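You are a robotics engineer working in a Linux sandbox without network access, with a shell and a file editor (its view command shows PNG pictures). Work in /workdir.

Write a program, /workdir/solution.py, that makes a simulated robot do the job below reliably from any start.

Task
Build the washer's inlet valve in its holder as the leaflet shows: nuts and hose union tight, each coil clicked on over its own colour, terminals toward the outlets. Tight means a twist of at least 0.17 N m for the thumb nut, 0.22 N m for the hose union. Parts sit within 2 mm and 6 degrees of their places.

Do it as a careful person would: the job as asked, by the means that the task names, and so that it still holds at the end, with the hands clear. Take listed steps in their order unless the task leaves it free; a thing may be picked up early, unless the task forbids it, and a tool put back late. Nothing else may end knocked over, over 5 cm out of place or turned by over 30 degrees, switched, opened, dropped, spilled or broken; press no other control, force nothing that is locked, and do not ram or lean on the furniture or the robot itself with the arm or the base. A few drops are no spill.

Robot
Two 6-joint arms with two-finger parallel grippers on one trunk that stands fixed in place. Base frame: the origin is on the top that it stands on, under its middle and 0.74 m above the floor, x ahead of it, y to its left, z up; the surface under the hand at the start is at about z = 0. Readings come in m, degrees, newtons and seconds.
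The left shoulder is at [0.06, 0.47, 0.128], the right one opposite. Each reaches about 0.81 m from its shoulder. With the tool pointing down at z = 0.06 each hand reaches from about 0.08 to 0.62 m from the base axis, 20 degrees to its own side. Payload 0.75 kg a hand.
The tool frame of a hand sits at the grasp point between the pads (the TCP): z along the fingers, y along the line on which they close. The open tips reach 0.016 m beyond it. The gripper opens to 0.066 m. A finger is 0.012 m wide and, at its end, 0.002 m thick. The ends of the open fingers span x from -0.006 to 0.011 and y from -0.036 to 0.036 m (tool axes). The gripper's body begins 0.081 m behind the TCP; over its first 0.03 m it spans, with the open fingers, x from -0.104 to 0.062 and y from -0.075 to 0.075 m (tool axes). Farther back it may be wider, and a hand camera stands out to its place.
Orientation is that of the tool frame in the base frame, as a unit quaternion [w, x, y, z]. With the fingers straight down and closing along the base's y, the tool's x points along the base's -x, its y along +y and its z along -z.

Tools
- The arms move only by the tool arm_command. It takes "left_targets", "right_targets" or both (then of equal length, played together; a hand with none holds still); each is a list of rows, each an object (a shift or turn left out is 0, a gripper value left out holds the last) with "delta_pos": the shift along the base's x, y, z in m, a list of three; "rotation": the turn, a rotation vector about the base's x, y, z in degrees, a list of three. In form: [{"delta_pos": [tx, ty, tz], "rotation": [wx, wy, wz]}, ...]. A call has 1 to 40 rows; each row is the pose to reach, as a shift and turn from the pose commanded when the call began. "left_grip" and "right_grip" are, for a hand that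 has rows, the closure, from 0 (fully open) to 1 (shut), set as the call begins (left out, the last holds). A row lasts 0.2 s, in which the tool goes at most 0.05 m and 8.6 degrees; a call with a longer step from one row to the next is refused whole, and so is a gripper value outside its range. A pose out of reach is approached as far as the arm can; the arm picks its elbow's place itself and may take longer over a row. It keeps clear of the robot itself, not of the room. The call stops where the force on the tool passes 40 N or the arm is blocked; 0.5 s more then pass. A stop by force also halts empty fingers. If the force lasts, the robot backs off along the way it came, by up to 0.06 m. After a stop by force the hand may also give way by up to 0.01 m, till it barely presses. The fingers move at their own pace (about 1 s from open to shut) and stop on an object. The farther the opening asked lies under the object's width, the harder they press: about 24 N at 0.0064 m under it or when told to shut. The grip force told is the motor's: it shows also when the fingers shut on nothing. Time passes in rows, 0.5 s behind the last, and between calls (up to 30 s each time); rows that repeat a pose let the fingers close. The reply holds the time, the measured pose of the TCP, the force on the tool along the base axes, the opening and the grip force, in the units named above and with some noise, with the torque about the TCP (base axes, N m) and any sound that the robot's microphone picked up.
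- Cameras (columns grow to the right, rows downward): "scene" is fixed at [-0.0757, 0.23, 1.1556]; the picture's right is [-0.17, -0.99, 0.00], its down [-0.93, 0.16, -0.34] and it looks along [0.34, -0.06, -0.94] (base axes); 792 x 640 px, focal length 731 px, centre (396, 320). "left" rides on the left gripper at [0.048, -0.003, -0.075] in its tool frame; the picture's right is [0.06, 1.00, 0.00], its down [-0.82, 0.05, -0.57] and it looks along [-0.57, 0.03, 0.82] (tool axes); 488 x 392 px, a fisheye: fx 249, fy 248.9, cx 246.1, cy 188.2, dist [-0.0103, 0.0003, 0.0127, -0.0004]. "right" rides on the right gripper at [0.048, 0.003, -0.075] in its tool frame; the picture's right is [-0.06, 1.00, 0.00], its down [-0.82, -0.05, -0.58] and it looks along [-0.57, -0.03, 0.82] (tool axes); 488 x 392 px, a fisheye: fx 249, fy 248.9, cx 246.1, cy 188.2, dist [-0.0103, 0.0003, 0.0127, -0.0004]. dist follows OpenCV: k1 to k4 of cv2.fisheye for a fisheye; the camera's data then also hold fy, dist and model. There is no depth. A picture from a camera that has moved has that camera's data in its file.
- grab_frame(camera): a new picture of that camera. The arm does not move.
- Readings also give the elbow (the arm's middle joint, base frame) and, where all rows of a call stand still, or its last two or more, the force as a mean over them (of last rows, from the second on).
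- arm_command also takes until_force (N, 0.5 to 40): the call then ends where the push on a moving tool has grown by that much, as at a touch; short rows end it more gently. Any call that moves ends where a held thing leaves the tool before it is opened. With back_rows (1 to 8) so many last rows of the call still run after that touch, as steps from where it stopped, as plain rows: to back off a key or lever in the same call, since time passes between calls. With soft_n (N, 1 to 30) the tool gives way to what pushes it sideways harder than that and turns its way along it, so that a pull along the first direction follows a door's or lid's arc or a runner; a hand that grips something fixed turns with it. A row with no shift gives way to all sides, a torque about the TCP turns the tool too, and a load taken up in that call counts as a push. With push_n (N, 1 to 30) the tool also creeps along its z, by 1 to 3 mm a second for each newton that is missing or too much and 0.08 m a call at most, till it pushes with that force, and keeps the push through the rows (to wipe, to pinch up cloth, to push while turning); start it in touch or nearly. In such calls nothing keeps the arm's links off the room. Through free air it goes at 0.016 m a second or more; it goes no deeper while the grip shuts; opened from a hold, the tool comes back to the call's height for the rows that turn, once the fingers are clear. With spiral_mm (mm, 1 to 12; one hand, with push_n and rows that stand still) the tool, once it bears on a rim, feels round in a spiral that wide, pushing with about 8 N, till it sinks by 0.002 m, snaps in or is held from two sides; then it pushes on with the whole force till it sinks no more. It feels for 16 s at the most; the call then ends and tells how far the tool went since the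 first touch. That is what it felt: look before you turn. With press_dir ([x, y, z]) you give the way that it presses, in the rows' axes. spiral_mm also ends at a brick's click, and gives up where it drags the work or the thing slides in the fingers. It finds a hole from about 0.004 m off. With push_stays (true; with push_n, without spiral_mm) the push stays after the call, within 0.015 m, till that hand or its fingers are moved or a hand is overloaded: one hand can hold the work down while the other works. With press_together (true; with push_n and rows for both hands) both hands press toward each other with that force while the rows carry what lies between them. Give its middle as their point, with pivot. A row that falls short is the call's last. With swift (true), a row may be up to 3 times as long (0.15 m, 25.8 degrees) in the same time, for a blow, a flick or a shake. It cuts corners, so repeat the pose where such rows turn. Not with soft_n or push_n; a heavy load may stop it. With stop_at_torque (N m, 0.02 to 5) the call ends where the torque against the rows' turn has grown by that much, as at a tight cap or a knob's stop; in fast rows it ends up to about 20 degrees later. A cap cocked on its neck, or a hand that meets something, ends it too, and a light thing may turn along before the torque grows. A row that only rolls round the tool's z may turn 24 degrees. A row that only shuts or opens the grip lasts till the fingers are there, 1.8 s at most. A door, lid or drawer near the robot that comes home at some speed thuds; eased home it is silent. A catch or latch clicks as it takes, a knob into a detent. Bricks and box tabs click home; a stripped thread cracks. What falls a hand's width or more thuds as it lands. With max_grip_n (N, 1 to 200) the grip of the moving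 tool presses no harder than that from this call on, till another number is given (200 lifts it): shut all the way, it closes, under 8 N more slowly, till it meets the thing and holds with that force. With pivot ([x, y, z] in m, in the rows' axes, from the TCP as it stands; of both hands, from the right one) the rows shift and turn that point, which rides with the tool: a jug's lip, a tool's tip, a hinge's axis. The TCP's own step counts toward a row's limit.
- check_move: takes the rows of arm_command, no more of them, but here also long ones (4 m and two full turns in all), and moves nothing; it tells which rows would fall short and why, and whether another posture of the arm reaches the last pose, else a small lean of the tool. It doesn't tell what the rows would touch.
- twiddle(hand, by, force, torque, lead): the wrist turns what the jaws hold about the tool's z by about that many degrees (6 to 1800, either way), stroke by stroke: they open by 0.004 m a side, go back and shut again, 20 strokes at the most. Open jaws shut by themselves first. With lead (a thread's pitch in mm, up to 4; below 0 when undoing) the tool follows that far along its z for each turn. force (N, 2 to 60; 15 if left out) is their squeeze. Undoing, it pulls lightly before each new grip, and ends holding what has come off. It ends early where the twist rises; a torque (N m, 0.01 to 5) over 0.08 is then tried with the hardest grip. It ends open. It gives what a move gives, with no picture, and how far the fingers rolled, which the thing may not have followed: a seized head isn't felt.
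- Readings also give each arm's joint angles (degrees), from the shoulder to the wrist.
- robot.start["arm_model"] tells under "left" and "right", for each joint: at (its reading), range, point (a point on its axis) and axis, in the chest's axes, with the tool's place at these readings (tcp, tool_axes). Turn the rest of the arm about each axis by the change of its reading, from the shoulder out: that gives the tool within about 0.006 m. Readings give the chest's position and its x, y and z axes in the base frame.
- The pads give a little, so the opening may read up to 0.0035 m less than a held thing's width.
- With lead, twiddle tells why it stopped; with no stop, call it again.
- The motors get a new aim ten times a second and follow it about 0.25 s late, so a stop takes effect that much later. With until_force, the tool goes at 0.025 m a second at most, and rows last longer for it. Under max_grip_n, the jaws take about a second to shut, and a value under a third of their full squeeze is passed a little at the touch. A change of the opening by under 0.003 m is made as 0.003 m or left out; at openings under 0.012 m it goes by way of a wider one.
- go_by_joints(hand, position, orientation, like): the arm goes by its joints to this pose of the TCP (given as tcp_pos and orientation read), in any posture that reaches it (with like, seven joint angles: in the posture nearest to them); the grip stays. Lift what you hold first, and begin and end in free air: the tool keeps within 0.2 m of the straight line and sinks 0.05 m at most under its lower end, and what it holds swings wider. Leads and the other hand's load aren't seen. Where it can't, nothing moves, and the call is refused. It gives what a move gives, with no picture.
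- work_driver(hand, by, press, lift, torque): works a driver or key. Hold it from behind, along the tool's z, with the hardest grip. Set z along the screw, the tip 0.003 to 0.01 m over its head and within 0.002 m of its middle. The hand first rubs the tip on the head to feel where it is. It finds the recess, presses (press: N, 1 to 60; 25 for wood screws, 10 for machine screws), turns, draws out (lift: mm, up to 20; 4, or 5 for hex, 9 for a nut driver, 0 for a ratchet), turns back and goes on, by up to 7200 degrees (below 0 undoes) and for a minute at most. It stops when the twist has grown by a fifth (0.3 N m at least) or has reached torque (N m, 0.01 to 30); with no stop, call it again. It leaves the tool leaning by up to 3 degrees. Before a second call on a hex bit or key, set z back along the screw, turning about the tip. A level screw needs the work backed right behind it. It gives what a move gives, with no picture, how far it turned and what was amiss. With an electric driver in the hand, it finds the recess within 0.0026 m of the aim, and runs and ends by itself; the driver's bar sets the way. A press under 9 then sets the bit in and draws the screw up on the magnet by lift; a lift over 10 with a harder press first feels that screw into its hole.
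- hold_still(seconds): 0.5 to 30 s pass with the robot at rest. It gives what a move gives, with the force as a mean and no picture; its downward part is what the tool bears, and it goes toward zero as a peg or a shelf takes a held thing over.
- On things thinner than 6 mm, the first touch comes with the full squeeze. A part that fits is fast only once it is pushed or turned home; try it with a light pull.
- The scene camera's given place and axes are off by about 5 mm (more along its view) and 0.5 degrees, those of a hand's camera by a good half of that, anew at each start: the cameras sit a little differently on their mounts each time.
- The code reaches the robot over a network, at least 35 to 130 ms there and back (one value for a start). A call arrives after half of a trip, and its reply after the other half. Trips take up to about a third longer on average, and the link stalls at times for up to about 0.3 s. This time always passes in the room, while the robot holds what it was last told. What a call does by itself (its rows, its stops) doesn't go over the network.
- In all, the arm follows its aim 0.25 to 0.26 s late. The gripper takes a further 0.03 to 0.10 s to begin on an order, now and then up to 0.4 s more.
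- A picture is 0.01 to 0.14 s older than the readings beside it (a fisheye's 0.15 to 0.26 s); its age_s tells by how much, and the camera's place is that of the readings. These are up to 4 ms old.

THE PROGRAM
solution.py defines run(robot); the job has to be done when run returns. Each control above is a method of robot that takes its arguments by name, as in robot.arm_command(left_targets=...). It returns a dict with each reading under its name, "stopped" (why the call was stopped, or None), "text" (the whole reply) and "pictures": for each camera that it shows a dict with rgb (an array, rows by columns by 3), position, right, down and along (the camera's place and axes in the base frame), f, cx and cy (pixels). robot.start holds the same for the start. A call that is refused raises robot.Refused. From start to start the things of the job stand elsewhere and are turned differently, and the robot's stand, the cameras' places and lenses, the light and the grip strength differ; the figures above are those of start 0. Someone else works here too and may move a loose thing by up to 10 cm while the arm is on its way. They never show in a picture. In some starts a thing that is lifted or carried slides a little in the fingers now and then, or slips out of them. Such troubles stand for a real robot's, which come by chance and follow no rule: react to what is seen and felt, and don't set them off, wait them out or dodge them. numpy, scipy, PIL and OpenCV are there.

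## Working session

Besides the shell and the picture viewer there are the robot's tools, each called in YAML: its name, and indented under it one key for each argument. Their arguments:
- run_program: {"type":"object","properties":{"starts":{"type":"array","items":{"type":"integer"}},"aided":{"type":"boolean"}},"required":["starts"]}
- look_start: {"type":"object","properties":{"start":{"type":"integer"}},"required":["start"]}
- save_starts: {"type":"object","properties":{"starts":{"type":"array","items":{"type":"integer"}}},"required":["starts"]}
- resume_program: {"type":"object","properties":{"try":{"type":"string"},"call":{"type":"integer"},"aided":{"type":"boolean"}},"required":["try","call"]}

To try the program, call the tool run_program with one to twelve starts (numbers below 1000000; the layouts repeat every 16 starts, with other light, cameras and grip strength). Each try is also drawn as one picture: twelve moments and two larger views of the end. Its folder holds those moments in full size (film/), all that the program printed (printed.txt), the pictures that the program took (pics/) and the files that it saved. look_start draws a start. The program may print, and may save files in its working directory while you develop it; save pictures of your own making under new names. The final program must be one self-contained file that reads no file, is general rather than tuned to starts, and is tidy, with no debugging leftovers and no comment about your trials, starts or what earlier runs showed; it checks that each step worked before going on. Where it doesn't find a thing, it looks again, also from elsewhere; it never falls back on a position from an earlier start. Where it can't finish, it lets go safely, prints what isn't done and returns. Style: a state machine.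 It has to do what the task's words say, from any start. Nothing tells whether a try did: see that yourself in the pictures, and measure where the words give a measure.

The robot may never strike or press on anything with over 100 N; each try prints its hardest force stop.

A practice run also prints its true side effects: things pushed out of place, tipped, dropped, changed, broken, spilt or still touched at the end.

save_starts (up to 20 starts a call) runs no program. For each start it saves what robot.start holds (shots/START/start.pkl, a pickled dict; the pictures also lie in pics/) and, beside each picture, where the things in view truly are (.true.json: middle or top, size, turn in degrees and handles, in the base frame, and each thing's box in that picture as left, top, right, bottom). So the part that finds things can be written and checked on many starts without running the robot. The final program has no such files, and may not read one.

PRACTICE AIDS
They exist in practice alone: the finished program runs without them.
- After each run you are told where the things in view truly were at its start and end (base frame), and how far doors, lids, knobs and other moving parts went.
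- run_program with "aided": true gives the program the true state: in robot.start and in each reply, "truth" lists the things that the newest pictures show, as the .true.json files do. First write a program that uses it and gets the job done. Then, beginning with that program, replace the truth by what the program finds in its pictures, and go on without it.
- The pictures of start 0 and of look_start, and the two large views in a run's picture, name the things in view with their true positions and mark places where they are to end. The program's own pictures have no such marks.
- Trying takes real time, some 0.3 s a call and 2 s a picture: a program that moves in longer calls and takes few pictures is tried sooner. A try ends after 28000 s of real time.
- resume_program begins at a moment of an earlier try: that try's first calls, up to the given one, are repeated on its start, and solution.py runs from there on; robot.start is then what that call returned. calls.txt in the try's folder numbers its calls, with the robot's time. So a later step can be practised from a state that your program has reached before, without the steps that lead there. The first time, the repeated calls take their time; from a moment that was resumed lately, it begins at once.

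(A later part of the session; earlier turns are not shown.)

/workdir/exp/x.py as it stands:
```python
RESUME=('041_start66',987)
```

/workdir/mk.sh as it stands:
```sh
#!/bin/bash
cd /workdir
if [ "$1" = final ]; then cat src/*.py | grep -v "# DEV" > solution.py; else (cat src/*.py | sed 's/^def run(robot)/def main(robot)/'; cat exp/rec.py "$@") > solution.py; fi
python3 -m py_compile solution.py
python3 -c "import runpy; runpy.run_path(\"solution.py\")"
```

View /workdir/runs/042_start66/film.png

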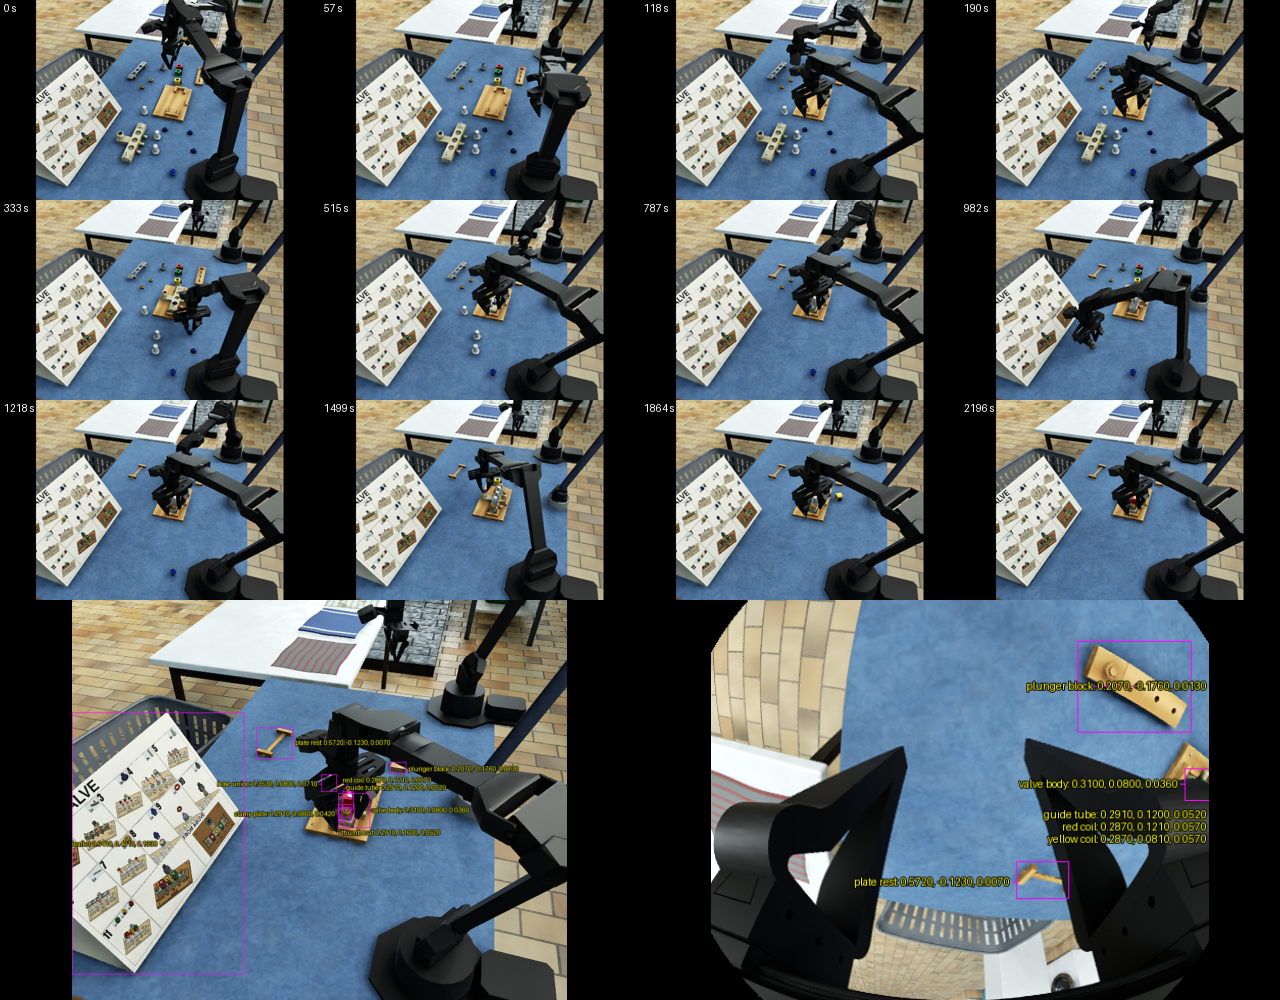

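```bash
cd /workdir && echo "" > exp/x.py && ./mk.sh exp/x.py && cp -r src src_bak14
```

```text
(no output)
```

run_program:
  starts: [68,69,70,71,72,73,74,75]
  aided: false

```text
start 68: the program ran to its end; ended at 2158 s after 1224 calls; force stops 0; side effects: none; picture: runs/043_start68/film.png
truly, at the start (base frame, m): valve body middle [0.378, 0.378, 0.024], turned -83.0 degrees; diaphragm middle [0.203, 0.258, 0.008], turned -112.0 degrees; plunger middle [0.11, -0.136, 0.02], turned -65.0 degrees; guide tube middle [0.373, 0.17, 0.021], turned -112.0 degrees; diaphragm middle [0.138, 0.214, 0.008], turned -63.0 degrees; plunger middle [0.127, -0.172, 0.02], turned -65.0 degrees; guide tube middle [0.142, 0.297, 0.021], turned -99.0 degrees; diaphragm middle [0.271, 0.25, 0.008], turned -67.0 degrees; plunger middle [0.144, -0.208, 0.02], turned -65.0 degrees; guide tube middle [0.261, 0.407, 0.021], turned -111.0 degrees; clamp plate middle [0.518, -0.172, 0.016], turned -103.0 degrees; inlet strainer middle [0.271, 0.325, 0.014], turned -94.0 degrees; seal ring middle [0.164, -0.251, 0.025], turned -65.0 degrees; red coil middle [0.265, -0.266, 0.013], turned -67.0 degrees; yellow coil middle [0.27, -0.108, 0.013], turned -96.0 degrees; green coil middle [0.301, -0.169, 0.013], turned -85.0 degrees
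truly, at the end (base frame, m): valve body middle [0.26, 0.081, 0.036], turned -90.0 degrees; guide tube middle [0.241, 0.121, 0.052], turned -113.0 degrees; guide tube middle [0.241, 0.08, 0.052], turned -81.0 degrees; guide tube middle [0.241, 0.041, 0.052], turned 162.0 degrees; clamp plate middle [0.241, 0.08, 0.042], turned -90.0 degrees; red coil middle [0.237, 0.121, 0.057], turned -90.0 degrees; yellow coil middle [0.237, 0.081, 0.057], turned -90.0 degrees; green coil middle [0.237, 0.041, 0.057], turned -90.0 degrees; thumb nut middle [0.241, 0.001, 0.052], turned 20.0 degrees; thumb nut middle [0.241, 0.161, 0.052], turned -40.0 degrees; hose union middle [0.303, 0.081, 0.071], turned -9.0 degrees; plunger block middle [0.138, -0.197, 0.013], turned -65.0 degrees; leaflet middle [0.572, 0.419, 0.133], turned -92.0 degrees; plate rest middle [0.518, -0.172, 0.007], turned -103.0 degrees
120 valve body: it slipped out of the fingers
717 right thumb nut: it slipped out of the fingers
1223 The valve is built.

start 69: the program ran to its end; ended at 3136 s after 1747 calls; force stops 0; side effects: none; picture: runs/043_start69/film.png
truly, at the start (base frame, m): valve body middle [0.443, 0.389, 0.024], turned -91.0 degrees; diaphragm middle [0.351, 0.297, 0.008], turned -117.0 degrees; plunger middle [0.163, -0.014, 0.02], turned -78.0 degrees; guide tube middle [0.42, 0.213, 0.021], turned -118.0 degrees; diaphragm middle [0.271, 0.25, 0.008], turned -61.0 degrees; plunger middle [0.171, -0.053, 0.02], turned -78.0 degrees; guide tube middle [0.19, 0.318, 0.021], turned -127.0 degrees; diaphragm middle [0.23, 0.368, 0.008], turned -98.0 degrees; plunger middle [0.179, -0.092, 0.02], turned -78.0 degrees; guide tube middle [0.308, 0.376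, 0.021], turned -119.0 degrees; clamp plate middle [0.513, -0.12, 0.016], turned -63.0 degrees; inlet strainer middle [0.314, 0.46, 0.014], turned -107.0 degrees; seal ring middle [0.189, -0.138, 0.025], turned -78.0 degrees; red coil middle [0.339, -0.261, 0.013], turned -68.0 degrees; yellow coil middle [0.304, -0.094, 0.013], turned -118.0 degrees; green coil middle [0.342, -0.193, 0.013], turned -115.0 degrees
truly, at the end (base frame, m): valve body middle [0.309, 0.079, 0.036], turned -90.0 degrees; guide tube middle [0.291, 0.119, 0.052], turned -135.0 degrees; guide tube middle [0.29, 0.079, 0.052], turned -113.0 degrees; guide tube middle [0.289, 0.039, 0.052], turned 159.0 degrees; clamp plate middle [0.29, 0.08, 0.042], turned -91.0 degrees; inlet strainer middle [0.314, 0.46, 0.014], turned -107.0 degrees; seal ring middle [0.188, -0.139, 0.025], turned -78.0 degrees; red coil middle [0.339, -0.261, 0.013], turned -68.0 degrees; yellow coil middle [0.304, -0.094, 0.013], turned -118.0 degrees; green coil middle [0.342, -0.193, 0.013], turned -115.0 degrees; thumb nut middle [0.291, 0.16, 0.052], turned 11.0 degrees; thumb nut middle [0.149, 0.4, 0.011], turned -45.0 degrees; hose union middle [0.408, -0.182, 0.021], turned -98.0 degrees; plunger block middle [0.176, -0.078, 0.013], turned -78.0 degrees; leaflet middle [0.625, 0.415, 0.133], turned -91.0 degrees; plate rest middle [0.513, -0.12, 0.007], turned -63.0 degrees
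544 left thumb nut: it slipped out of the fingers
solution.py:1828: RuntimeWarning: invalid value encountered in arccos
  say("==", step.name, self.route.arm.side, self.route.cost, "relay" * self.route.relay, "r", self.route.arm.radius(self.route.start.p), self.route.arm.radius(self.route.goal.p), "lean", np.arccos(-(self.route.start @ self.route.hold).R[2, 2]) / DEG, np.arccos(-(self.route.goal @ self.route.hold).R[2, 2]) / DEG, "tilt", self.route.start.tilt / DEG, self.route.goal.tilt / DEG)  # DEV
739 left thumb nut: it is no longer where it was
804 left thumb nut: it does not go in
840 left thumb nut: the fingers did not get it
859 left thumb nut: it is not in its seat
1209 right thumb nut: not found
1316 right thumb nut: no hand can bring it from where it is
1423 right thumb nut: no hand can bring it from where it is
1532 right thumb nut: no hand can bring it from where it is
1639 right thumb nut: no hand can bring it from where it is
1746 right thumb nut: no hand can bring it from where it is
1746 Not done: right thumb nut, strainer, seal, hose union, middle coil, left coil, right coil

start 70: the program ran to its end; ended at 1874 s after 1122 calls; force stops 0; side effects: none; picture: runs/043_start70/film.png
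truly, at the start (base frame, m): valve body middle [0.367, 0.356, 0.024], turned -92.0 degrees; diaphragm middle [0.135, 0.209, 0.008], turned -64.0 degrees; plunger middle [0.208, -0.162, 0.02], turned -124.0 degrees; guide tube middle [0.139, 0.263, 0.021], turned -97.0 degrees; diaphragm middle [0.204, 0.275, 0.008], turned -65.0 degrees; plunger middle [0.186, -0.195, 0.02], turned -124.0 degrees; guide tube middle [0.267, 0.336, 0.021], turned -100.0 degrees; diaphragm middle [0.276, 0.253, 0.008], turned -74.0 degrees; plunger middle [0.163, -0.228, 0.02], turned -124.0 degrees; guide tube middle [0.251, 0.387, 0.021], turned -93.0 degrees; clamp plate middle [0.528, -0.113, 0.016], turned -52.0 degrees; inlet strainer middle [0.239, 0.474, 0.014], turned -55.0 degrees; seal ring middle [0.136, -0.267, 0.025], turned -124.0 degrees; red coil middle [0.273, -0.24, 0.013], turned -86.0 degrees; yellow coil middle [0.226, -0.083, 0.013], turned -68.0 degrees; green coil middle [0.304, -0.142, 0.013], turned -81.0 degrees
truly, at the end (base frame, m): valve body middle [0.259, 0.08, 0.036], turned -90.0 degrees; guide tube middle [0.24, 0.119, 0.052], turned -114.0 degrees; guide tube middle [0.24, 0.08, 0.052], turned -161.0 degrees; guide tube middle [0.24, 0.04, 0.052], turned -169.0 degrees; clamp plate middle [0.24, 0.079, 0.042], turned 90.0 degrees; red coil middle [0.236, 0.12, 0.057], turned -89.0 degrees; yellow coil middle [0.236, 0.08, 0.057], turned -89.0 degrees; green coil middle [0.236, 0.04, 0.057], turned -89.0 degrees; thumb nut middle [0.24, 0.16, 0.052], turned -55.0 degrees; thumb nut middle [0.241, 0.0, 0.052], turned -133.0 degrees; hose union middle [0.302, 0.08, 0.071], turned -75.0 degrees; plunger block middle [0.17, -0.217, 0.013],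 turned -124.0 degrees; leaflet middle [0.584, 0.404, 0.133], turned -84.0 degrees; plate rest middle [0.528, -0.113, 0.007], turned -51.0 degrees
648 right thumb nut: it is no longer where it was
1121 The valve is built.

start 71: the program ran to its end; ended at 2088 s after 1242 calls; force stops 0; side effects: none; picture: runs/043_start71/film.png
truly, at the start (base frame, m): valve body middle [0.385, 0.274, 0.024], turned -76.0 degrees; diaphragm middle [0.141, 0.224, 0.008], turned -120.0 degrees; plunger middle [0.138, -0.057, 0.02], turned -76.0 degrees; guide tube middle [0.251, 0.264, 0.021], turned -93.0 degrees; diaphragm middle [0.105, 0.293, 0.008], turned -123.0 degrees; plunger middle [0.148, -0.096, 0.02], turned -76.0 degrees; guide tube middle [0.259, 0.332, 0.021], turned -80.0 degrees; diaphragm middle [0.187, 0.38, 0.008], turned -70.0 degrees; plunger middle [0.157, -0.134, 0.02], turned -76.0 degrees; guide tube middle [0.253, 0.412, 0.021], turned -85.0 degrees; clamp plate middle [0.49, -0.183, 0.016], turned -88.0 degrees; inlet strainer middle [0.115, 0.352, 0.014], turned -91.0 degrees; seal ring middle [0.168, -0.18, 0.025], turned -76.0 degrees; red coil middle [0.253, -0.237, 0.013], turned -100.0 degrees; yellow coil middle [0.301, -0.116, 0.013], turned -106.0 degrees; green coil middle [0.27, -0.18, 0.013], turned -93.0 degrees
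truly, at the end (base frame, m): valve body middle [0.259, 0.081, 0.036], turned -90.0 degrees; guide tube middle [0.24, 0.121, 0.052], turned -135.0 degrees; guide tube middle [0.24, 0.081, 0.052], turned -99.0 degrees; guide tube middle [0.24, 0.041, 0.052], turned -146.0 degrees; clamp plate middle [0.239, 0.081, 0.042], turned -90.0 degrees; red coil middle [0.236, 0.121, 0.057], turned -90.0 degrees; yellow coil middle [0.236, 0.081, 0.057], turned -89.0 degrees; green coil middle [0.236, 0.041, 0.057], turned -90.0 degrees; thumb nut middle [0.24, 0.161, 0.052], turned -121.0 degrees; thumb nut middle [0.24, 0.001, 0.052], turned -165.0 degrees; hose union middle [0.302, 0.081, 0.071], turned -82.0 degrees; plate rest middle [0.49, -0.183, 0.007], turned -88.0 degrees; leaflet middle [0.595, 0.401, 0.133], turned -93.0 degrees; plunger block middle [0.152, -0.118, 0.013], turned -77.0 degrees
423 middle guide tube: it is no longer where it was
1241 The valve is built.

start 72: the program ran to its end; ended at 2003 s after 1132 calls; force stops 0; side effects: none; picture: runs/043_start72/film.png
truly, at the start (base frame, m): valve body middle [0.464, 0.284, 0.024], turned -94.0 degrees; diaphragm middle [0.175, 0.218, 0.008], turned -98.0 degrees; plunger middle [0.156, -0.075, 0.02], turned -73.0 degrees; guide tube middle [0.36, 0.235, 0.021], turned -75.0 degrees; diaphragm middle [0.236, 0.306, 0.008], turned -91.0 degrees; plunger middle [0.168, -0.113, 0.02], turned -73.0 degrees; guide tube middle [0.317, 0.323, 0.021], turned -77.0 degrees; diaphragm middle [0.191, 0.268, 0.008], turned -124.0 degrees; plunger middle [0.179, -0.151, 0.02], turned -73.0 degrees; guide tube middle [0.359, 0.387, 0.021], turned -102.0 degrees; clamp plate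 middle [0.534, -0.076, 0.016], turned -76.0 degrees; inlet strainer middle [0.189, 0.445, 0.014], turned -104.0 degrees; seal ring middle [0.193, -0.196, 0.025], turned -73.0 degrees; red coil middle [0.261, -0.111, 0.013], turned -86.0 degrees; yellow coil middle [0.327, -0.082, 0.013], turned -65.0 degrees; green coil middle [0.353, -0.144, 0.013], turned -115.0 degrees
truly, at the end (base frame, m): valve body middle [0.309, 0.08, 0.036], turned -90.0 degrees; guide tube middle [0.29, 0.119, 0.052], turned -53.0 degrees; guide tube middle [0.29, 0.08, 0.052], turned -156.0 degrees; guide tube middle [0.29, 0.04, 0.052], turned -133.0 degrees; clamp plate middle [0.29, 0.079, 0.042], turned -90.0 degrees; red coil middle [0.286, 0.12, 0.057], turned -90.0 degrees; yellow coil middle [0.286, 0.08, 0.057], turned -90.0 degrees; green coil middle [0.286, 0.04, 0.057], turned -90.0 degrees; thumb nut middle [0.29, 0.16, 0.052], turned -27.0 degrees; thumb nut middle [0.291, 0.0, 0.052], turned -101.0 degrees; hose union middle [0.352, 0.08, 0.071], turned -47.0 degrees; plunger block middle [0.175, -0.135, 0.013], turned -74.0 degrees; leaflet middle [0.647, 0.434, 0.133], turned -90.0 degrees; plate rest middle [0.533, -0.076, 0.007], turned -76.0 degrees
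1131 The valve is built.

start 73: the program ran to its end; ended at 1974 s after 1114 calls; force stops 0; side effects: none; picture: runs/043_start73/film.png
truly, at the start (base frame, m): valve body middle [0.436, 0.335, 0.024], turned -92.0 degrees; diaphragm middle [0.268, 0.254, 0.008], turned -80.0 degrees; plunger middle [0.161, -0.014, 0.02], turned -99.0 degrees; guide tube middle [0.195, 0.199, 0.021], turned -100.0 degrees; diaphragm middle [0.194, 0.341, 0.008], turned -108.0 degrees; plunger middle [0.155, -0.054, 0.02], turned -99.0 degrees; guide tube middle [0.328, 0.301, 0.021], turned -88.0 degrees; diaphragm middle [0.24, 0.418, 0.008], turned -58.0 degrees; plunger middle [0.149, -0.093, 0.02], turned -99.0 degrees; guide tube middle [0.329, 0.381, 0.021], turned -100.0 degrees; clamp plate middle [0.52, -0.054, 0.016], turned -108.0 degrees; inlet strainer middle [0.215, 0.468, 0.014], turned -73.0 degrees; seal ring middle [0.141, -0.14, 0.025], turned -99.0 degrees; red coil middle [0.224, -0.179, 0.013], turned -63.0 degrees; yellow coil middle [0.342, -0.119, 0.013], turned -103.0 degrees; green coil middle [0.293, -0.193, 0.013], turned -110.0 degrees
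truly, at the end (base frame, m): valve body middle [0.309, 0.079, 0.036], turned -90.0 degrees; guide tube middle [0.29, 0.119, 0.052], turned -115.0 degrees; guide tube middle [0.29, 0.079, 0.052], turned -150.0 degrees; guide tube middle [0.29, 0.04, 0.052], turned -144.0 degrees; clamp plate middle [0.29, 0.079, 0.042], turned -90.0 degrees; red coil middle [0.285, 0.119, 0.057], turned -90.0 degrees; yellow coil middle [0.286, 0.079, 0.057], turned -89.0 degrees; green coil middle [0.286, 0.039, 0.057], turned -90.0 degrees; thumb nut middle [0.289, 0.159, 0.052], turned -43.0 degrees; thumb nut middle [0.29, -0.001, 0.052], turned -68.0 degrees; hose union middle [0.352, 0.08, 0.071], turned 23.0 degrees; leaflet middle [0.624, 0.409, 0.133], turned -87.0 degrees; plunger block middle [0.151, -0.077, 0.013], turned -98.0 degrees
1113 The valve is built.

start 74: the program ran to its end; ended at 2467 s after 1370 calls; force stops 0; side effects: none; picture: runs/043_start74/film.png
truly, at the start (base frame, m): valve body middle [0.327, 0.325, 0.024], turned -97.0 degrees; diaphragm middle [0.137, 0.231, 0.008], turned -76.0 degrees; plunger middle [0.113, -0.155, 0.02], turned -64.0 degrees; guide tube middle [0.328, 0.178, 0.021], turned -121.0 degrees; diaphragm middle [0.086, 0.248, 0.008], turned -119.0 degrees; plunger middle [0.13, -0.191, 0.02], turned -64.0 degrees; guide tube middle [0.208, 0.326, 0.021], turned -99.0 degrees; diaphragm middle [0.183, 0.274, 0.008], turned -103.0 degrees; plunger middle [0.148, -0.227, 0.02], turned -64.0 degrees; guide tube middle [0.209, 0.414, 0.021], turned -71.0 degrees; clamp plate middle [0.443, -0.157, 0.016], turned -95.0 degrees; inlet strainer middle [0.025, 0.321, 0.014], turned -54.0 degrees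; seal ring middle [0.168, -0.269, 0.025], turned -64.0 degrees; red coil middle [0.248, -0.259, 0.013], turned -76.0 degrees; yellow coil middle [0.337, -0.029, 0.013], turned -120.0 degrees; green coil middle [0.242, -0.146, 0.013], turned -75.0 degrees
truly, at the end (base frame, m): valve body middle [0.209, 0.08, 0.036], turned -90.0 degrees; guide tube middle [0.19, 0.12, 0.052], turned -134.0 degrees; guide tube middle [0.19, 0.08, 0.052], turned -148.0 degrees; guide tube middle [0.191, 0.04, 0.052], turned -161.0 degrees; clamp plate middle [0.19, 0.08, 0.042], turned -90.0 degrees; red coil middle [0.186, 0.12, 0.057], turned -90.0 degrees; yellow coil middle [0.186, 0.08, 0.057], turned -90.0 degrees; green coil middle [0.186, 0.04, 0.057], turned -89.0 degrees; thumb nut middle [0.19, 0.16, 0.052], turned -59.0 degrees; thumb nut middle [0.191, 0.0, 0.052], turned -156.0 degrees; hose union middle [0.252, 0.08, 0.071], turned -67.0 degrees; plunger block middle [0.139, -0.217, 0.013], turned -64.0 degrees; leaflet middle [0.517, 0.445, 0.133], turned -88.0 degrees; plate rest middle [0.443, -0.157, 0.007], turned -95.0 degrees
509 clamp plate: it is not home yet
644 right thumb nut: it slipped out of the fingers
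700 right thumb nut: the fingers did not get it
725 right thumb nut: the fingers did not get it
1369 The valve is built.

start 75: the program ran to its end; ended at 2055 s after 1186 calls; force stops 0; side effects: none; picture: runs/043_start75/film.png
truly, at the start (base frame, m): valve body middle [0.279, 0.349, 0.024], turned -99.0 degrees; diaphragm middle [0.001, 0.173, 0.008], turned -82.0 degrees; plunger middle [0.009, -0.154, 0.02], turned -82.0 degrees; guide tube middle [0.276, 0.112, 0.021], turned -98.0 degrees; diaphragm middle [0.032, 0.218, 0.008], turned -112.0 degrees; plunger middle [0.015, -0.193, 0.02], turned -82.0 degrees; guide tube middle [0.151, 0.205, 0.021], turned -86.0 degrees; diaphragm middle [0.042, 0.316, 0.008], turned -80.0 degrees; plunger middle [0.02, -0.233, 0.02], turned -82.0 degrees; guide tube middle [0.045, 0.268, 0.021], turned -106.0 degrees; clamp plate middle [0.336, -0.268, 0.016], turned -69.0 degrees; inlet strainer middle [0.162, 0.314, 0.014], turned -102.0 degrees; seal ring middle [0.027, -0.279, 0.025], turned -82.0 degrees; red coil middle [0.159, -0.275, 0.013], turned -122.0 degrees; yellow coil middle [0.155, -0.163, 0.013], turned -105.0 degrees; green coil middle [0.092, -0.186, 0.013], turned -83.0 degrees
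truly, at the end (base frame, m): valve body middle [0.159, 0.03, 0.036], turned -90.0 degrees; guide tube middle [0.14, 0.031, 0.052], turned -82.0 degrees; guide tube middle [0.14, 0.071, 0.052], turned -104.0 degrees; guide tube middle [0.14, -0.009, 0.052], turned -77.0 degrees; clamp plate middle [0.141, 0.031, 0.042], turned -90.0 degrees; inlet strainer middle [0.202, 0.031, 0.058], turned -113.0 degrees; seal ring middle [0.202, 0.032, 0.062], turned -107.0 degrees; red coil middle [0.136, 0.07, 0.057], turned -89.0 degrees; yellow coil middle [0.136, 0.03, 0.057], turned -88.0 degrees; green coil middle [0.136, -0.01, 0.057], turned -89.0 degrees; thumb nut middle [0.14, 0.11, 0.052], turned -161.0 degrees; thumb nut middle [0.14, -0.05, 0.052], turned -86.0 degrees; hose union middle [0.202, 0.031, 0.071], turned -57.0 degrees; plate rest middle [0.336, -0.268, 0.007], turned -69.0 degrees; leaflet middle [0.482, 0.401, 0.133], turned -90.0 degrees; plunger block middle [0.019, -0.223, 0.013], turned -82.0 degrees
1185 The valve is built.
```

```bash
cd /workdir && ls -la runs/043_start69 | grep -v "ck[0-9]" | head -20; sed -n '/== left thumb nut/,$p' runs/043_start69/say.txt | cut -c1-200 | head -150
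```

```text
total 505620
drwxr-xr-x   4 agent agent      4096 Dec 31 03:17 .
drwxr-xr-x 106 agent agent      4096 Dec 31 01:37 ..
-rw-r--r--   1 agent agent     42903 Jan  1  1970 calls.txt
drwxr-xr-x   2 agent agent      4096 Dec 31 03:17 film
-rw-r--r--   1 agent agent   1571449 Jan  1  1970 film.png
-rw-r--r--   1 agent agent 224314666 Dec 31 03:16 log.pkl
drwxr-xr-x   2 agent agent     28672 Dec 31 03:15 pics
-rw-r--r--   1 agent agent      1109 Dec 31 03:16 printed.txt
-rw-r--r--   1 agent agent     19103 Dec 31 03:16 say.txt
-rw-r--r--   1 agent agent    117972 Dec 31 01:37 solution.py
535/870 == left thumb nut right 1.38 relay r 0.50 0.54 lean 0.002827 8.538e-07 tilt 0.002827 8.538e-07
538/879 look thumb nut [375.3 -80.1   0.1] y45.0 s0.72 [-0.0 0.4 0.0 | 0.0 -0.0 -0.0]
538/879 flipped 0.33
542/883 gripped 0 0.0211 23.00 0.59 True [-0.2 0.2 0.0 | 0.0 -0.0 0.0] [-0.1 0.0 -0.1 | -0.0 -0.9 0.0]
544/889 !! left thumb nut: it slipped out of the fingers
560/922    cand thumb nut [186.6  26.5  10.9] y178.4 s0.69 90.01 0.74 [1.72 1.07 0.34]
560/922    cand thumb nut [186.6  26.5  10.8] y179.2 s0.70 90.70 0.70 [1.71 1.07 0.34]
560/922    cand thumb nut [ 184.3 -130.9   32. ] y79.4 s0.44 89.46 0.44 [2.09 1.21 0.63]
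560/922 found thumb nut [186.6  26.5  10.9] y178.4 s0.69
560/922 == left thumb nut left 2.40 relay r 0.46 0.34 lean 1.633e-05 8.538e-07 tilt 90.01 90.01
563/951 look thumb nut [186.7  26.8  10.8] y178.5 s0.47 [0.1 0.3 -0.0 | -0.0 -0.0 0.1]
563/951 flipped 0.46
568/957 gripped 1 0.0207 23.20 0.43 True [0.0 0.2 -0.0 | 0.0 0.0 0.0] [-0.7 0.1 1.4 | -0.0 1.6 0.0]
572/966 in hand 0.55 0.55 0.0207 [-0.3 0.0 0.6 | -0.0 0.7 -0.0] [-0.3 0.0 0.6 | -0.0 0.7 -0.0]
577/974 down [-0.6 -0.8 -1.4 | 0.2 0.2 -0.1] [-1.1, 3.6, 2.5]
592/1002 leads
699/1199    cand thumb nut [129.1 120.1  10.8] y-79.6 s0.60 90.00 0.65 [0.73 0.47 0.13]
699/1199    cand thumb nut [129.1 120.3  10.3] y100.3 s0.62 88.05 0.62 [0.72 0.45 0.13]
699/1199    cand thumb nut [128.5 127.6   1.8] y0.3 s0.50 8.97 0.50 [1.13 0.65 0.16]
699/1199 found thumb nut [129.1 120.1  10.8] y-79.6 s0.60
699/1199 == left thumb nut left 2.81 relay r 0.36 0.36 lean 0 nan tilt 90.00 90.00
703/1237 look thumb nut [129.  120.4  10.8] y-80.0 s0.53 [-0.1 0.4 -0.1 | -0.0 -0.0 -0.4]
703/1237 flipped 0.48
713/1248 gripped 5 0.0207 22.90 0.39 True [1.0 0.2 -0.0 | 0.0 0.0 3.0] [-0.4 0.0 0.9 | 0.1 1.3 -0.0]
717/1257 in hand 0.50 0.50 0.0207 [-0.3 0.0 0.6 | 0.0 0.9 0.0] [-0.3 0.0 0.6 | 0.0 0.9 0.0]
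721/1264 down [-0.9 -0.9 -2.0 | 0.1 0.4 -0.2] [3.1, -0.4, 6.2]
736/1290    cand thumb nut [410.9 464.3  -0.8] y0.1 s0.43 5.87 0.43 [1.18 0.67 0.17]
736/1290 found thumb nut [410.9 464.3  -0.8] y0.1 s0.43
736/1290 == left thumb nut left 1.38  r 0.35 0.38 lean 5.87 0.0329 tilt 5.87 0.0329
739/1301 look thumb nut [410.9 464.4  -0.7] y0.1 s0.28 [0.1 0.2 0.0 | -0.0 -0.0 0.0]
739/1301 flipped 0.27
739/1301 !! left thumb nut: it is no longer where it was
754/1329    cand thumb nut [411.7 463.8  -0.4] y0.5 s0.43 10.17 0.43 [1.11 0.62 0.15]
754/1329 found thumb nut [411.7 463.8  -0.4] y0.5 s0.43
754/1329 == left thumb nut left 1.46  r 0.35 0.38 lean 10.17 0.0329 tilt 10.17 0.0329
757/1341 look thumb nut [413.3 463.3  -0.5] y-60.3 s0.40 [1.6 -0.5 -0.0 | -0.0 -0.0 -0.0]
757/1341 flipped 0.30
762/1346 gripped 1 0.0218 22.60 0.17 False [0.5 -0.3 -0.0 | -0.0 -0.0 0.0] [-0.1 0.0 -0.6 | 0.0 -2.0 0.0]
766/1354 in hand 0.42 0.48 0.0218 [-0.6 0.0 -0.5 | -0.0 -2.5 0.0] [-1.9 -0.0 -2.3 | -0.0 -21.9 -0.0]
766/1354 body 0.53 [0.3 0.1 -0.0 | -0.0 0.0 0.2]
772/1362 hover 5 [-0.0 -0.5 18.9 | -0.3 -0.3 -0.3]
774/1365 dip [-0.2 -0.1 15.2 | 0.2 0.1 -0.3] [-2.9, 3.6, 0.7]
777/1370 down [2.3 -3.2 8.2 | -0.7 -0.7 0.1] [-1.0, 1.4, 4.1]
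780/1374 hover 2 [0.7 -0.7 18.3 | -0.4 -0.3 0.6]
782/1377 dip [0.1 0.2 14.2 | 0.1 0.1 0.7] [0.2, -0.4, 5.2]
785/1382 down [1.2 -1.5 8.1 | -0.7 -0.5 -0.0] [-2.3, 1.4, 2.7]
788/1386 hover 2 [0.7 -0.6 16.4 | -0.2 -0.1 0.0]
790/1389 dip [0.7 -0.6 14.1 | 0.1 0.1 -0.0] [-1.2, 0.7, 6.4]
793/1394 down [1.4 -1.4 8.0 | -0.7 -0.5 -0.0] [0.4, -0.8, 8.7]
799/1401 hover 5 [0.5 -1.0 17.3 | -0.6 -0.4 -0.2]
801/1404 dip [0.5 -1.5 13.5 | -0.1 -0.1 -0.2] [-1.0, 0.9, 3.6]
804/1409 down [2.4 -3.7 7.2 | -0.9 -0.8 -0.2] [-0.7, 0.3, 3.3]
804/1409 !! left thumb nut: it does not go in
808/1415 in hand 0.38 0.38 0.0204 [0.1 0.1 -1.0 | 0.0 -1.3 0.0] [0.1 0.1 -1.0 | 0.0 -1.3 0.0]
808/1415 body 0.61 [0.2 -0.2 -0.0 | -0.0 0.0 -0.0]
811/1419 hover 2 [-0.0 0.1 17.5 | 0.2 0.0 -0.1]
813/1422 dip [-0.7 0.9 13.7 | 0.7 0.5 -0.1] [-3.0, 3.4, -1.7]
816/1427 down [1.5 -2.9 7.5 | -0.5 -0.5 -0.1] [-1.2, 1.2, 1.8]
819/1431 hover 2 [0.4 -1.0 17.1 | -0.2 -0.3 0.6]
821/1434 dip [0.1 -0.9 13.7 | 0.1 -0.1 0.6] [-0.6, 2.5, 6.3]
824/1439 down [1.8 -3.0 7.4 | -0.7 -0.7 0.1] [-0.2, -0.1, 5.6]
828/1445 hover 3 [0.8 -0.9 18.1 | -0.5 -0.3 0.1]
830/1448 dip [0.2 -0.3 10.6 | 0.5 0.4 -0.0] [-1.1, 1.6, 7.1]
831/1450 down [0.7 1.1 -2.0 | 0.1 -0.0 0.2] [1.0, -1.3, 3.9]
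840/1458 regrip 2 [-0.12 -0.49  9.44] 0.0051
840/1458 !! left thumb nut: the fingers did not get it
846/1466 placed 0.06782 0.17 [-0.2 -0.3 -0.3 | 1.3 -0.3 -0.0] [1.99 1.52 1.27]
859/1494 placed 0.08726 0.12 [-0.1 -0.1 0.8 | 1.5 -0.6 -0.0] [1.57 1.23 1.03]
859/1494 !! left thumb nut: it is not in its seat
873/1522 leads
938/1650 SWING [30.0, 55.0, 24.0, -12.0, 119.0, -29.0] [20.0, 1.0, 114.0, 17.0, 46.0, -46.0]
981/1729 == left thumb nut right 1.40 relay r 0.37 0.54 lean 0.01748 0 tilt 0.01748 0
984/1758 look thumb nut [ 274.8 -165.5    0.6] y30.0 s0.67 [0.1 0.4 -0.0 | 0.0 -0.0 -0.0]
984/1758 flipped 0.35
988/1762 gripped 0 0.0207 22.90 0.59 True [0.1 0.4 -0.0 | 0.0 -0.0 -0.0] [-0.4 0.0 0.4 | -0.0 -0.8 0.0]
992/1771 in hand 0.67 0.67 0.0207 [-0.3 0.0 0.3 | 0.0 -0.7 0.0] [-0.3 0.0 0.3 | 0.0 -0.7 0.0]
995/1776 down [-0.6 0.9 1.1 | -0.1 0.3 0.0] [-1.8, -9.7, 0.1]
1000/1783 relayed thumb nut [161.5  59.1  -0. ] y90.1 s0.55 [-0.5 1.1 -0.0 | -0.0 0.0 0.0]
1000/1783 == left thumb nut left 1.40  r 0.42 0.38 lean 0.001712 0.03527 tilt 0.001712 0.03527
1004/1795 look thumb nut [162.2  58.8  -0. ] y-74.9 s0.79 [0.8 -0.3 0.0 | -0.0 -0.0 0.0]
1004/1795 flipped 0.33
1011/1803 gripped 3 0.0207 22.40 0.71 True [0.4 -0.3 0.0 | -0.0 -0.0 -0.0] [-0.3 0.0 0.0 | 0.0 -1.3 0.0]
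1015/1810 in hand 0.61 0.61 0.0207 [-0.2 0.1 0.4 | 0.0 -0.2 0.0] [-0.2 0.1 0.4 | 0.0 -0.2 0.0]
1015/1810 body 0.64 [-0.0 0.2 0.0 | -0.0 -0.0 -0.0]
1017/1813 hover 1 [0.3 -0.2 18.9 | -0.2 -0.2 0.1]
1019/1816 dip [0.7 -0.5 11.2 | 0.5 0.3 0.5] [0.3, -3.1, -0.1]
1023/1823 down [1.1 -1.0 0.2 | -0.4 -0.3 0.3] [-1.6, 1.8, 8.4]
1032/1832 regrip 2 [-0.24 -0.    9.12] 0.0207
1034/1841 stroke False -319.89 [ 0.68 -0.69  7.78] 0.0204 [-0.01, -0.08, -0.05]
1041/1851 regrip 3 [-0.21  0.59  6.86] 0.0207
1043/1859 stroke False -319.91 [-0.49  0.42  5.5 ] 0.0207 [0.01, -0.08, 0.03]
1050/1870 regrip 3 [ 0.02 -0.08  6.97] 0.0211
1052/1877 stroke False -319.93 [0.07 0.53 6.26] 0.0211 [-0.14, -0.16, 0.0]
1057/1886 regrip 1 [-0.3   0.84  5.17] 0.0207
1059/1893 stroke False -319.53 [-0.35  1.22  4.47] 0.0207 [0.03, -0.04, 0.0]
1065/1903 regrip 2 [ 0.17 -0.23  5.12] 0.0207
1067/1910 stroke False -319.59 [-0.05  0.34  4.34] 0.0207 [0.08, 0.01, 0.02]
1072/1919 regrip 1 [-0.18  0.19  4.83] 0.0207
1074/1928 stroke False -319.99 [0.27 0.33 4.01] 0.0207 [-0.13, -0.09, 0.06]
1082/1939 regrip 4 [-0.41  0.94  3.45] 0.0204
1084/1946 stroke True -257.79 [1.46 1.45 2.85] 0.0207 [0.05, 0.11, -0.14]
1091/1956 regrip 3 [-0.46  0.16  2.55] 0.0211
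1092/1959 tighten 0 32.40 [-1.05  0.41  2.89] 0.0211 [0.08, 0.14, 0.18]
1099/1967 regrip 3 [-0.36 -0.57  2.69] 0.0211
1100/1970 tighten 0 32.79 [-0.42  0.2   2.86] 0.0207 [0.0, 0.06, 0.11]
1106/1977 regrip 2 [-0.17  0.16  3.49] 0.0207
1107/1979 tighten 1 5.70 [-0.21  0.53  3.86] 0.0207 [0.01, 0.06, -0.07]
1111/1983 regrip 0 [-0.23  0.52  3.77] 0.0207
1112/1986 tighten 1 32.60 [0.99 2.85 3.66] 0.0207 [-0.01, -0.06, 0.24]
1118/1992 regrip 2 [-0.53  0.29  3.24] 0.0207
1119/1996 tighten 1 32.91 [0.78 2.81 3.87] 0.0211 [0.05, 0.01, 0.14]
1124/2001 regrip 1 [-0.18  0.26  2.76] 0.0211
1125/2004 tighten 2 15.90 [0.72 1.12 2.96] 0.0207 [0.01, 0.02, -0.11]
1130/2009 regrip 1 [0.06 0.27 2.82] 0.0207
1131/2011 tighten 3 10.78 [0.5  0.96 2.73] 0.0207 [-0.05, 0.03, -0.06]
1136/2016 regrip 1 [-0.6  -0.3   2.95] 0.0207
1137/2019 tighten 3 32.28 [1.52 2.46 3.26] 0.0204 [0.18, 0.07, 0.24]
1143/2026 regrip 2 [-0.18 -0.57  3.6 ] 0.0207
1145/2029 stroke True -21.81 [-0.49 -1.5   2.39] 0.0204 [0.05, 0.07, -0.18]
1154/2039 regrip 5 [-0.57  0.36  2.15] 0.0207
1155/2042 tighten 0 32.89 [-0.4   2.43  2.93] 0.0211 [-0.06, -0.1, 0.22]
1161/2049 regrip 2 [-0.76 -0.14  4.  ] 0.0211
1162/2052 tighten 0 33.31 [-0.74  0.81  4.53] 0.0207 [0.08, -0.03, 0.09]
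1173/2065 regrip 7 [-0.33 -0.93  3.7 ] 0.0207
1174/2067 tighten 1 9.80 [-0.32  0.01  3.51] 0.0207 [0.0, 0.0, -0.11]
1178/2071 regrip 0 [-0.42 -0.32  3.51] 0.0207
1179/2074 tighten 2 32.28 [0.64 2.45 3.45] 0.0207 [0.03, 0.1, 0.0]
1184/2080 regrip 1 [0.06 0.7  3.63] 0.0207
1185/2083 tighten 2 33.10 [0.72 2.23 3.93] 0.0211 [0.12, 0.14, 0.25]
1190/2089 regrip 1 [-0.13 -0.11  3.53] 0.0211
1191/2091 tighten 3 19.22 [-0.27 -0.45  3.71] 0.0207 [-0.04, -0.06, -0.09]
1196/2096 regrip 1 [-0.61 -0.24  3.68] 0.0207
1197/2100 tighten 3 33.48 [0.81 2.12 3.62] 0.0207 [-0.05, -0.15, 0.1]
1202/2105 regrip 1 [-0.57 -0.55  3.  ] 0.0207
1203/2106 tighten 4 4.71 [-0.1   0.08  3.03] 0.0207 [-0.06, 0.0, -0.08]
1209/2114 placed 0.78 0.54 [-0.1 0.2 0.3 | 0.8 -2.7 0.0] [1.15 0.64 0.13]
1209/2114 !! right thumb nut: not found
1316/2305    cand thumb nut [148.2 403.2   0.9] y-0.1 s0.51 8.74 0.51 [1.19 0.66 0.17]
1316/2305    cand thumb nut [146.3 403.4   0. ] y-0.0 s0.42 0.001955 0.47 [1.08 0.58 0.15]
1316/2305 found thumb nut [148.2 403.2   0.9] y-0.1 s0.51
1316/2305 !! right thumb nut: no hand can bring it from where it is
1423/2518 !! right thumb nut: no hand can bring it from where it is
1489/2650 SWING [30.0, 53.0, 28.0, -11.0, 117.0, -28.0] [20.0, 1.0, 114.0, 17.0, 46.0, -46.0]
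1532/2729 !! right thumb nut: no hand can bring it from where it is
1639/2923 !! right thumb nut: no hand can bring it from where it is
1746/3125 !! right thumb nut: no hand can bring it from where it is
1746/3125 !! Not done: right thumb nut, strainer, seal, hose union, middle coil, left coil, right coil
```

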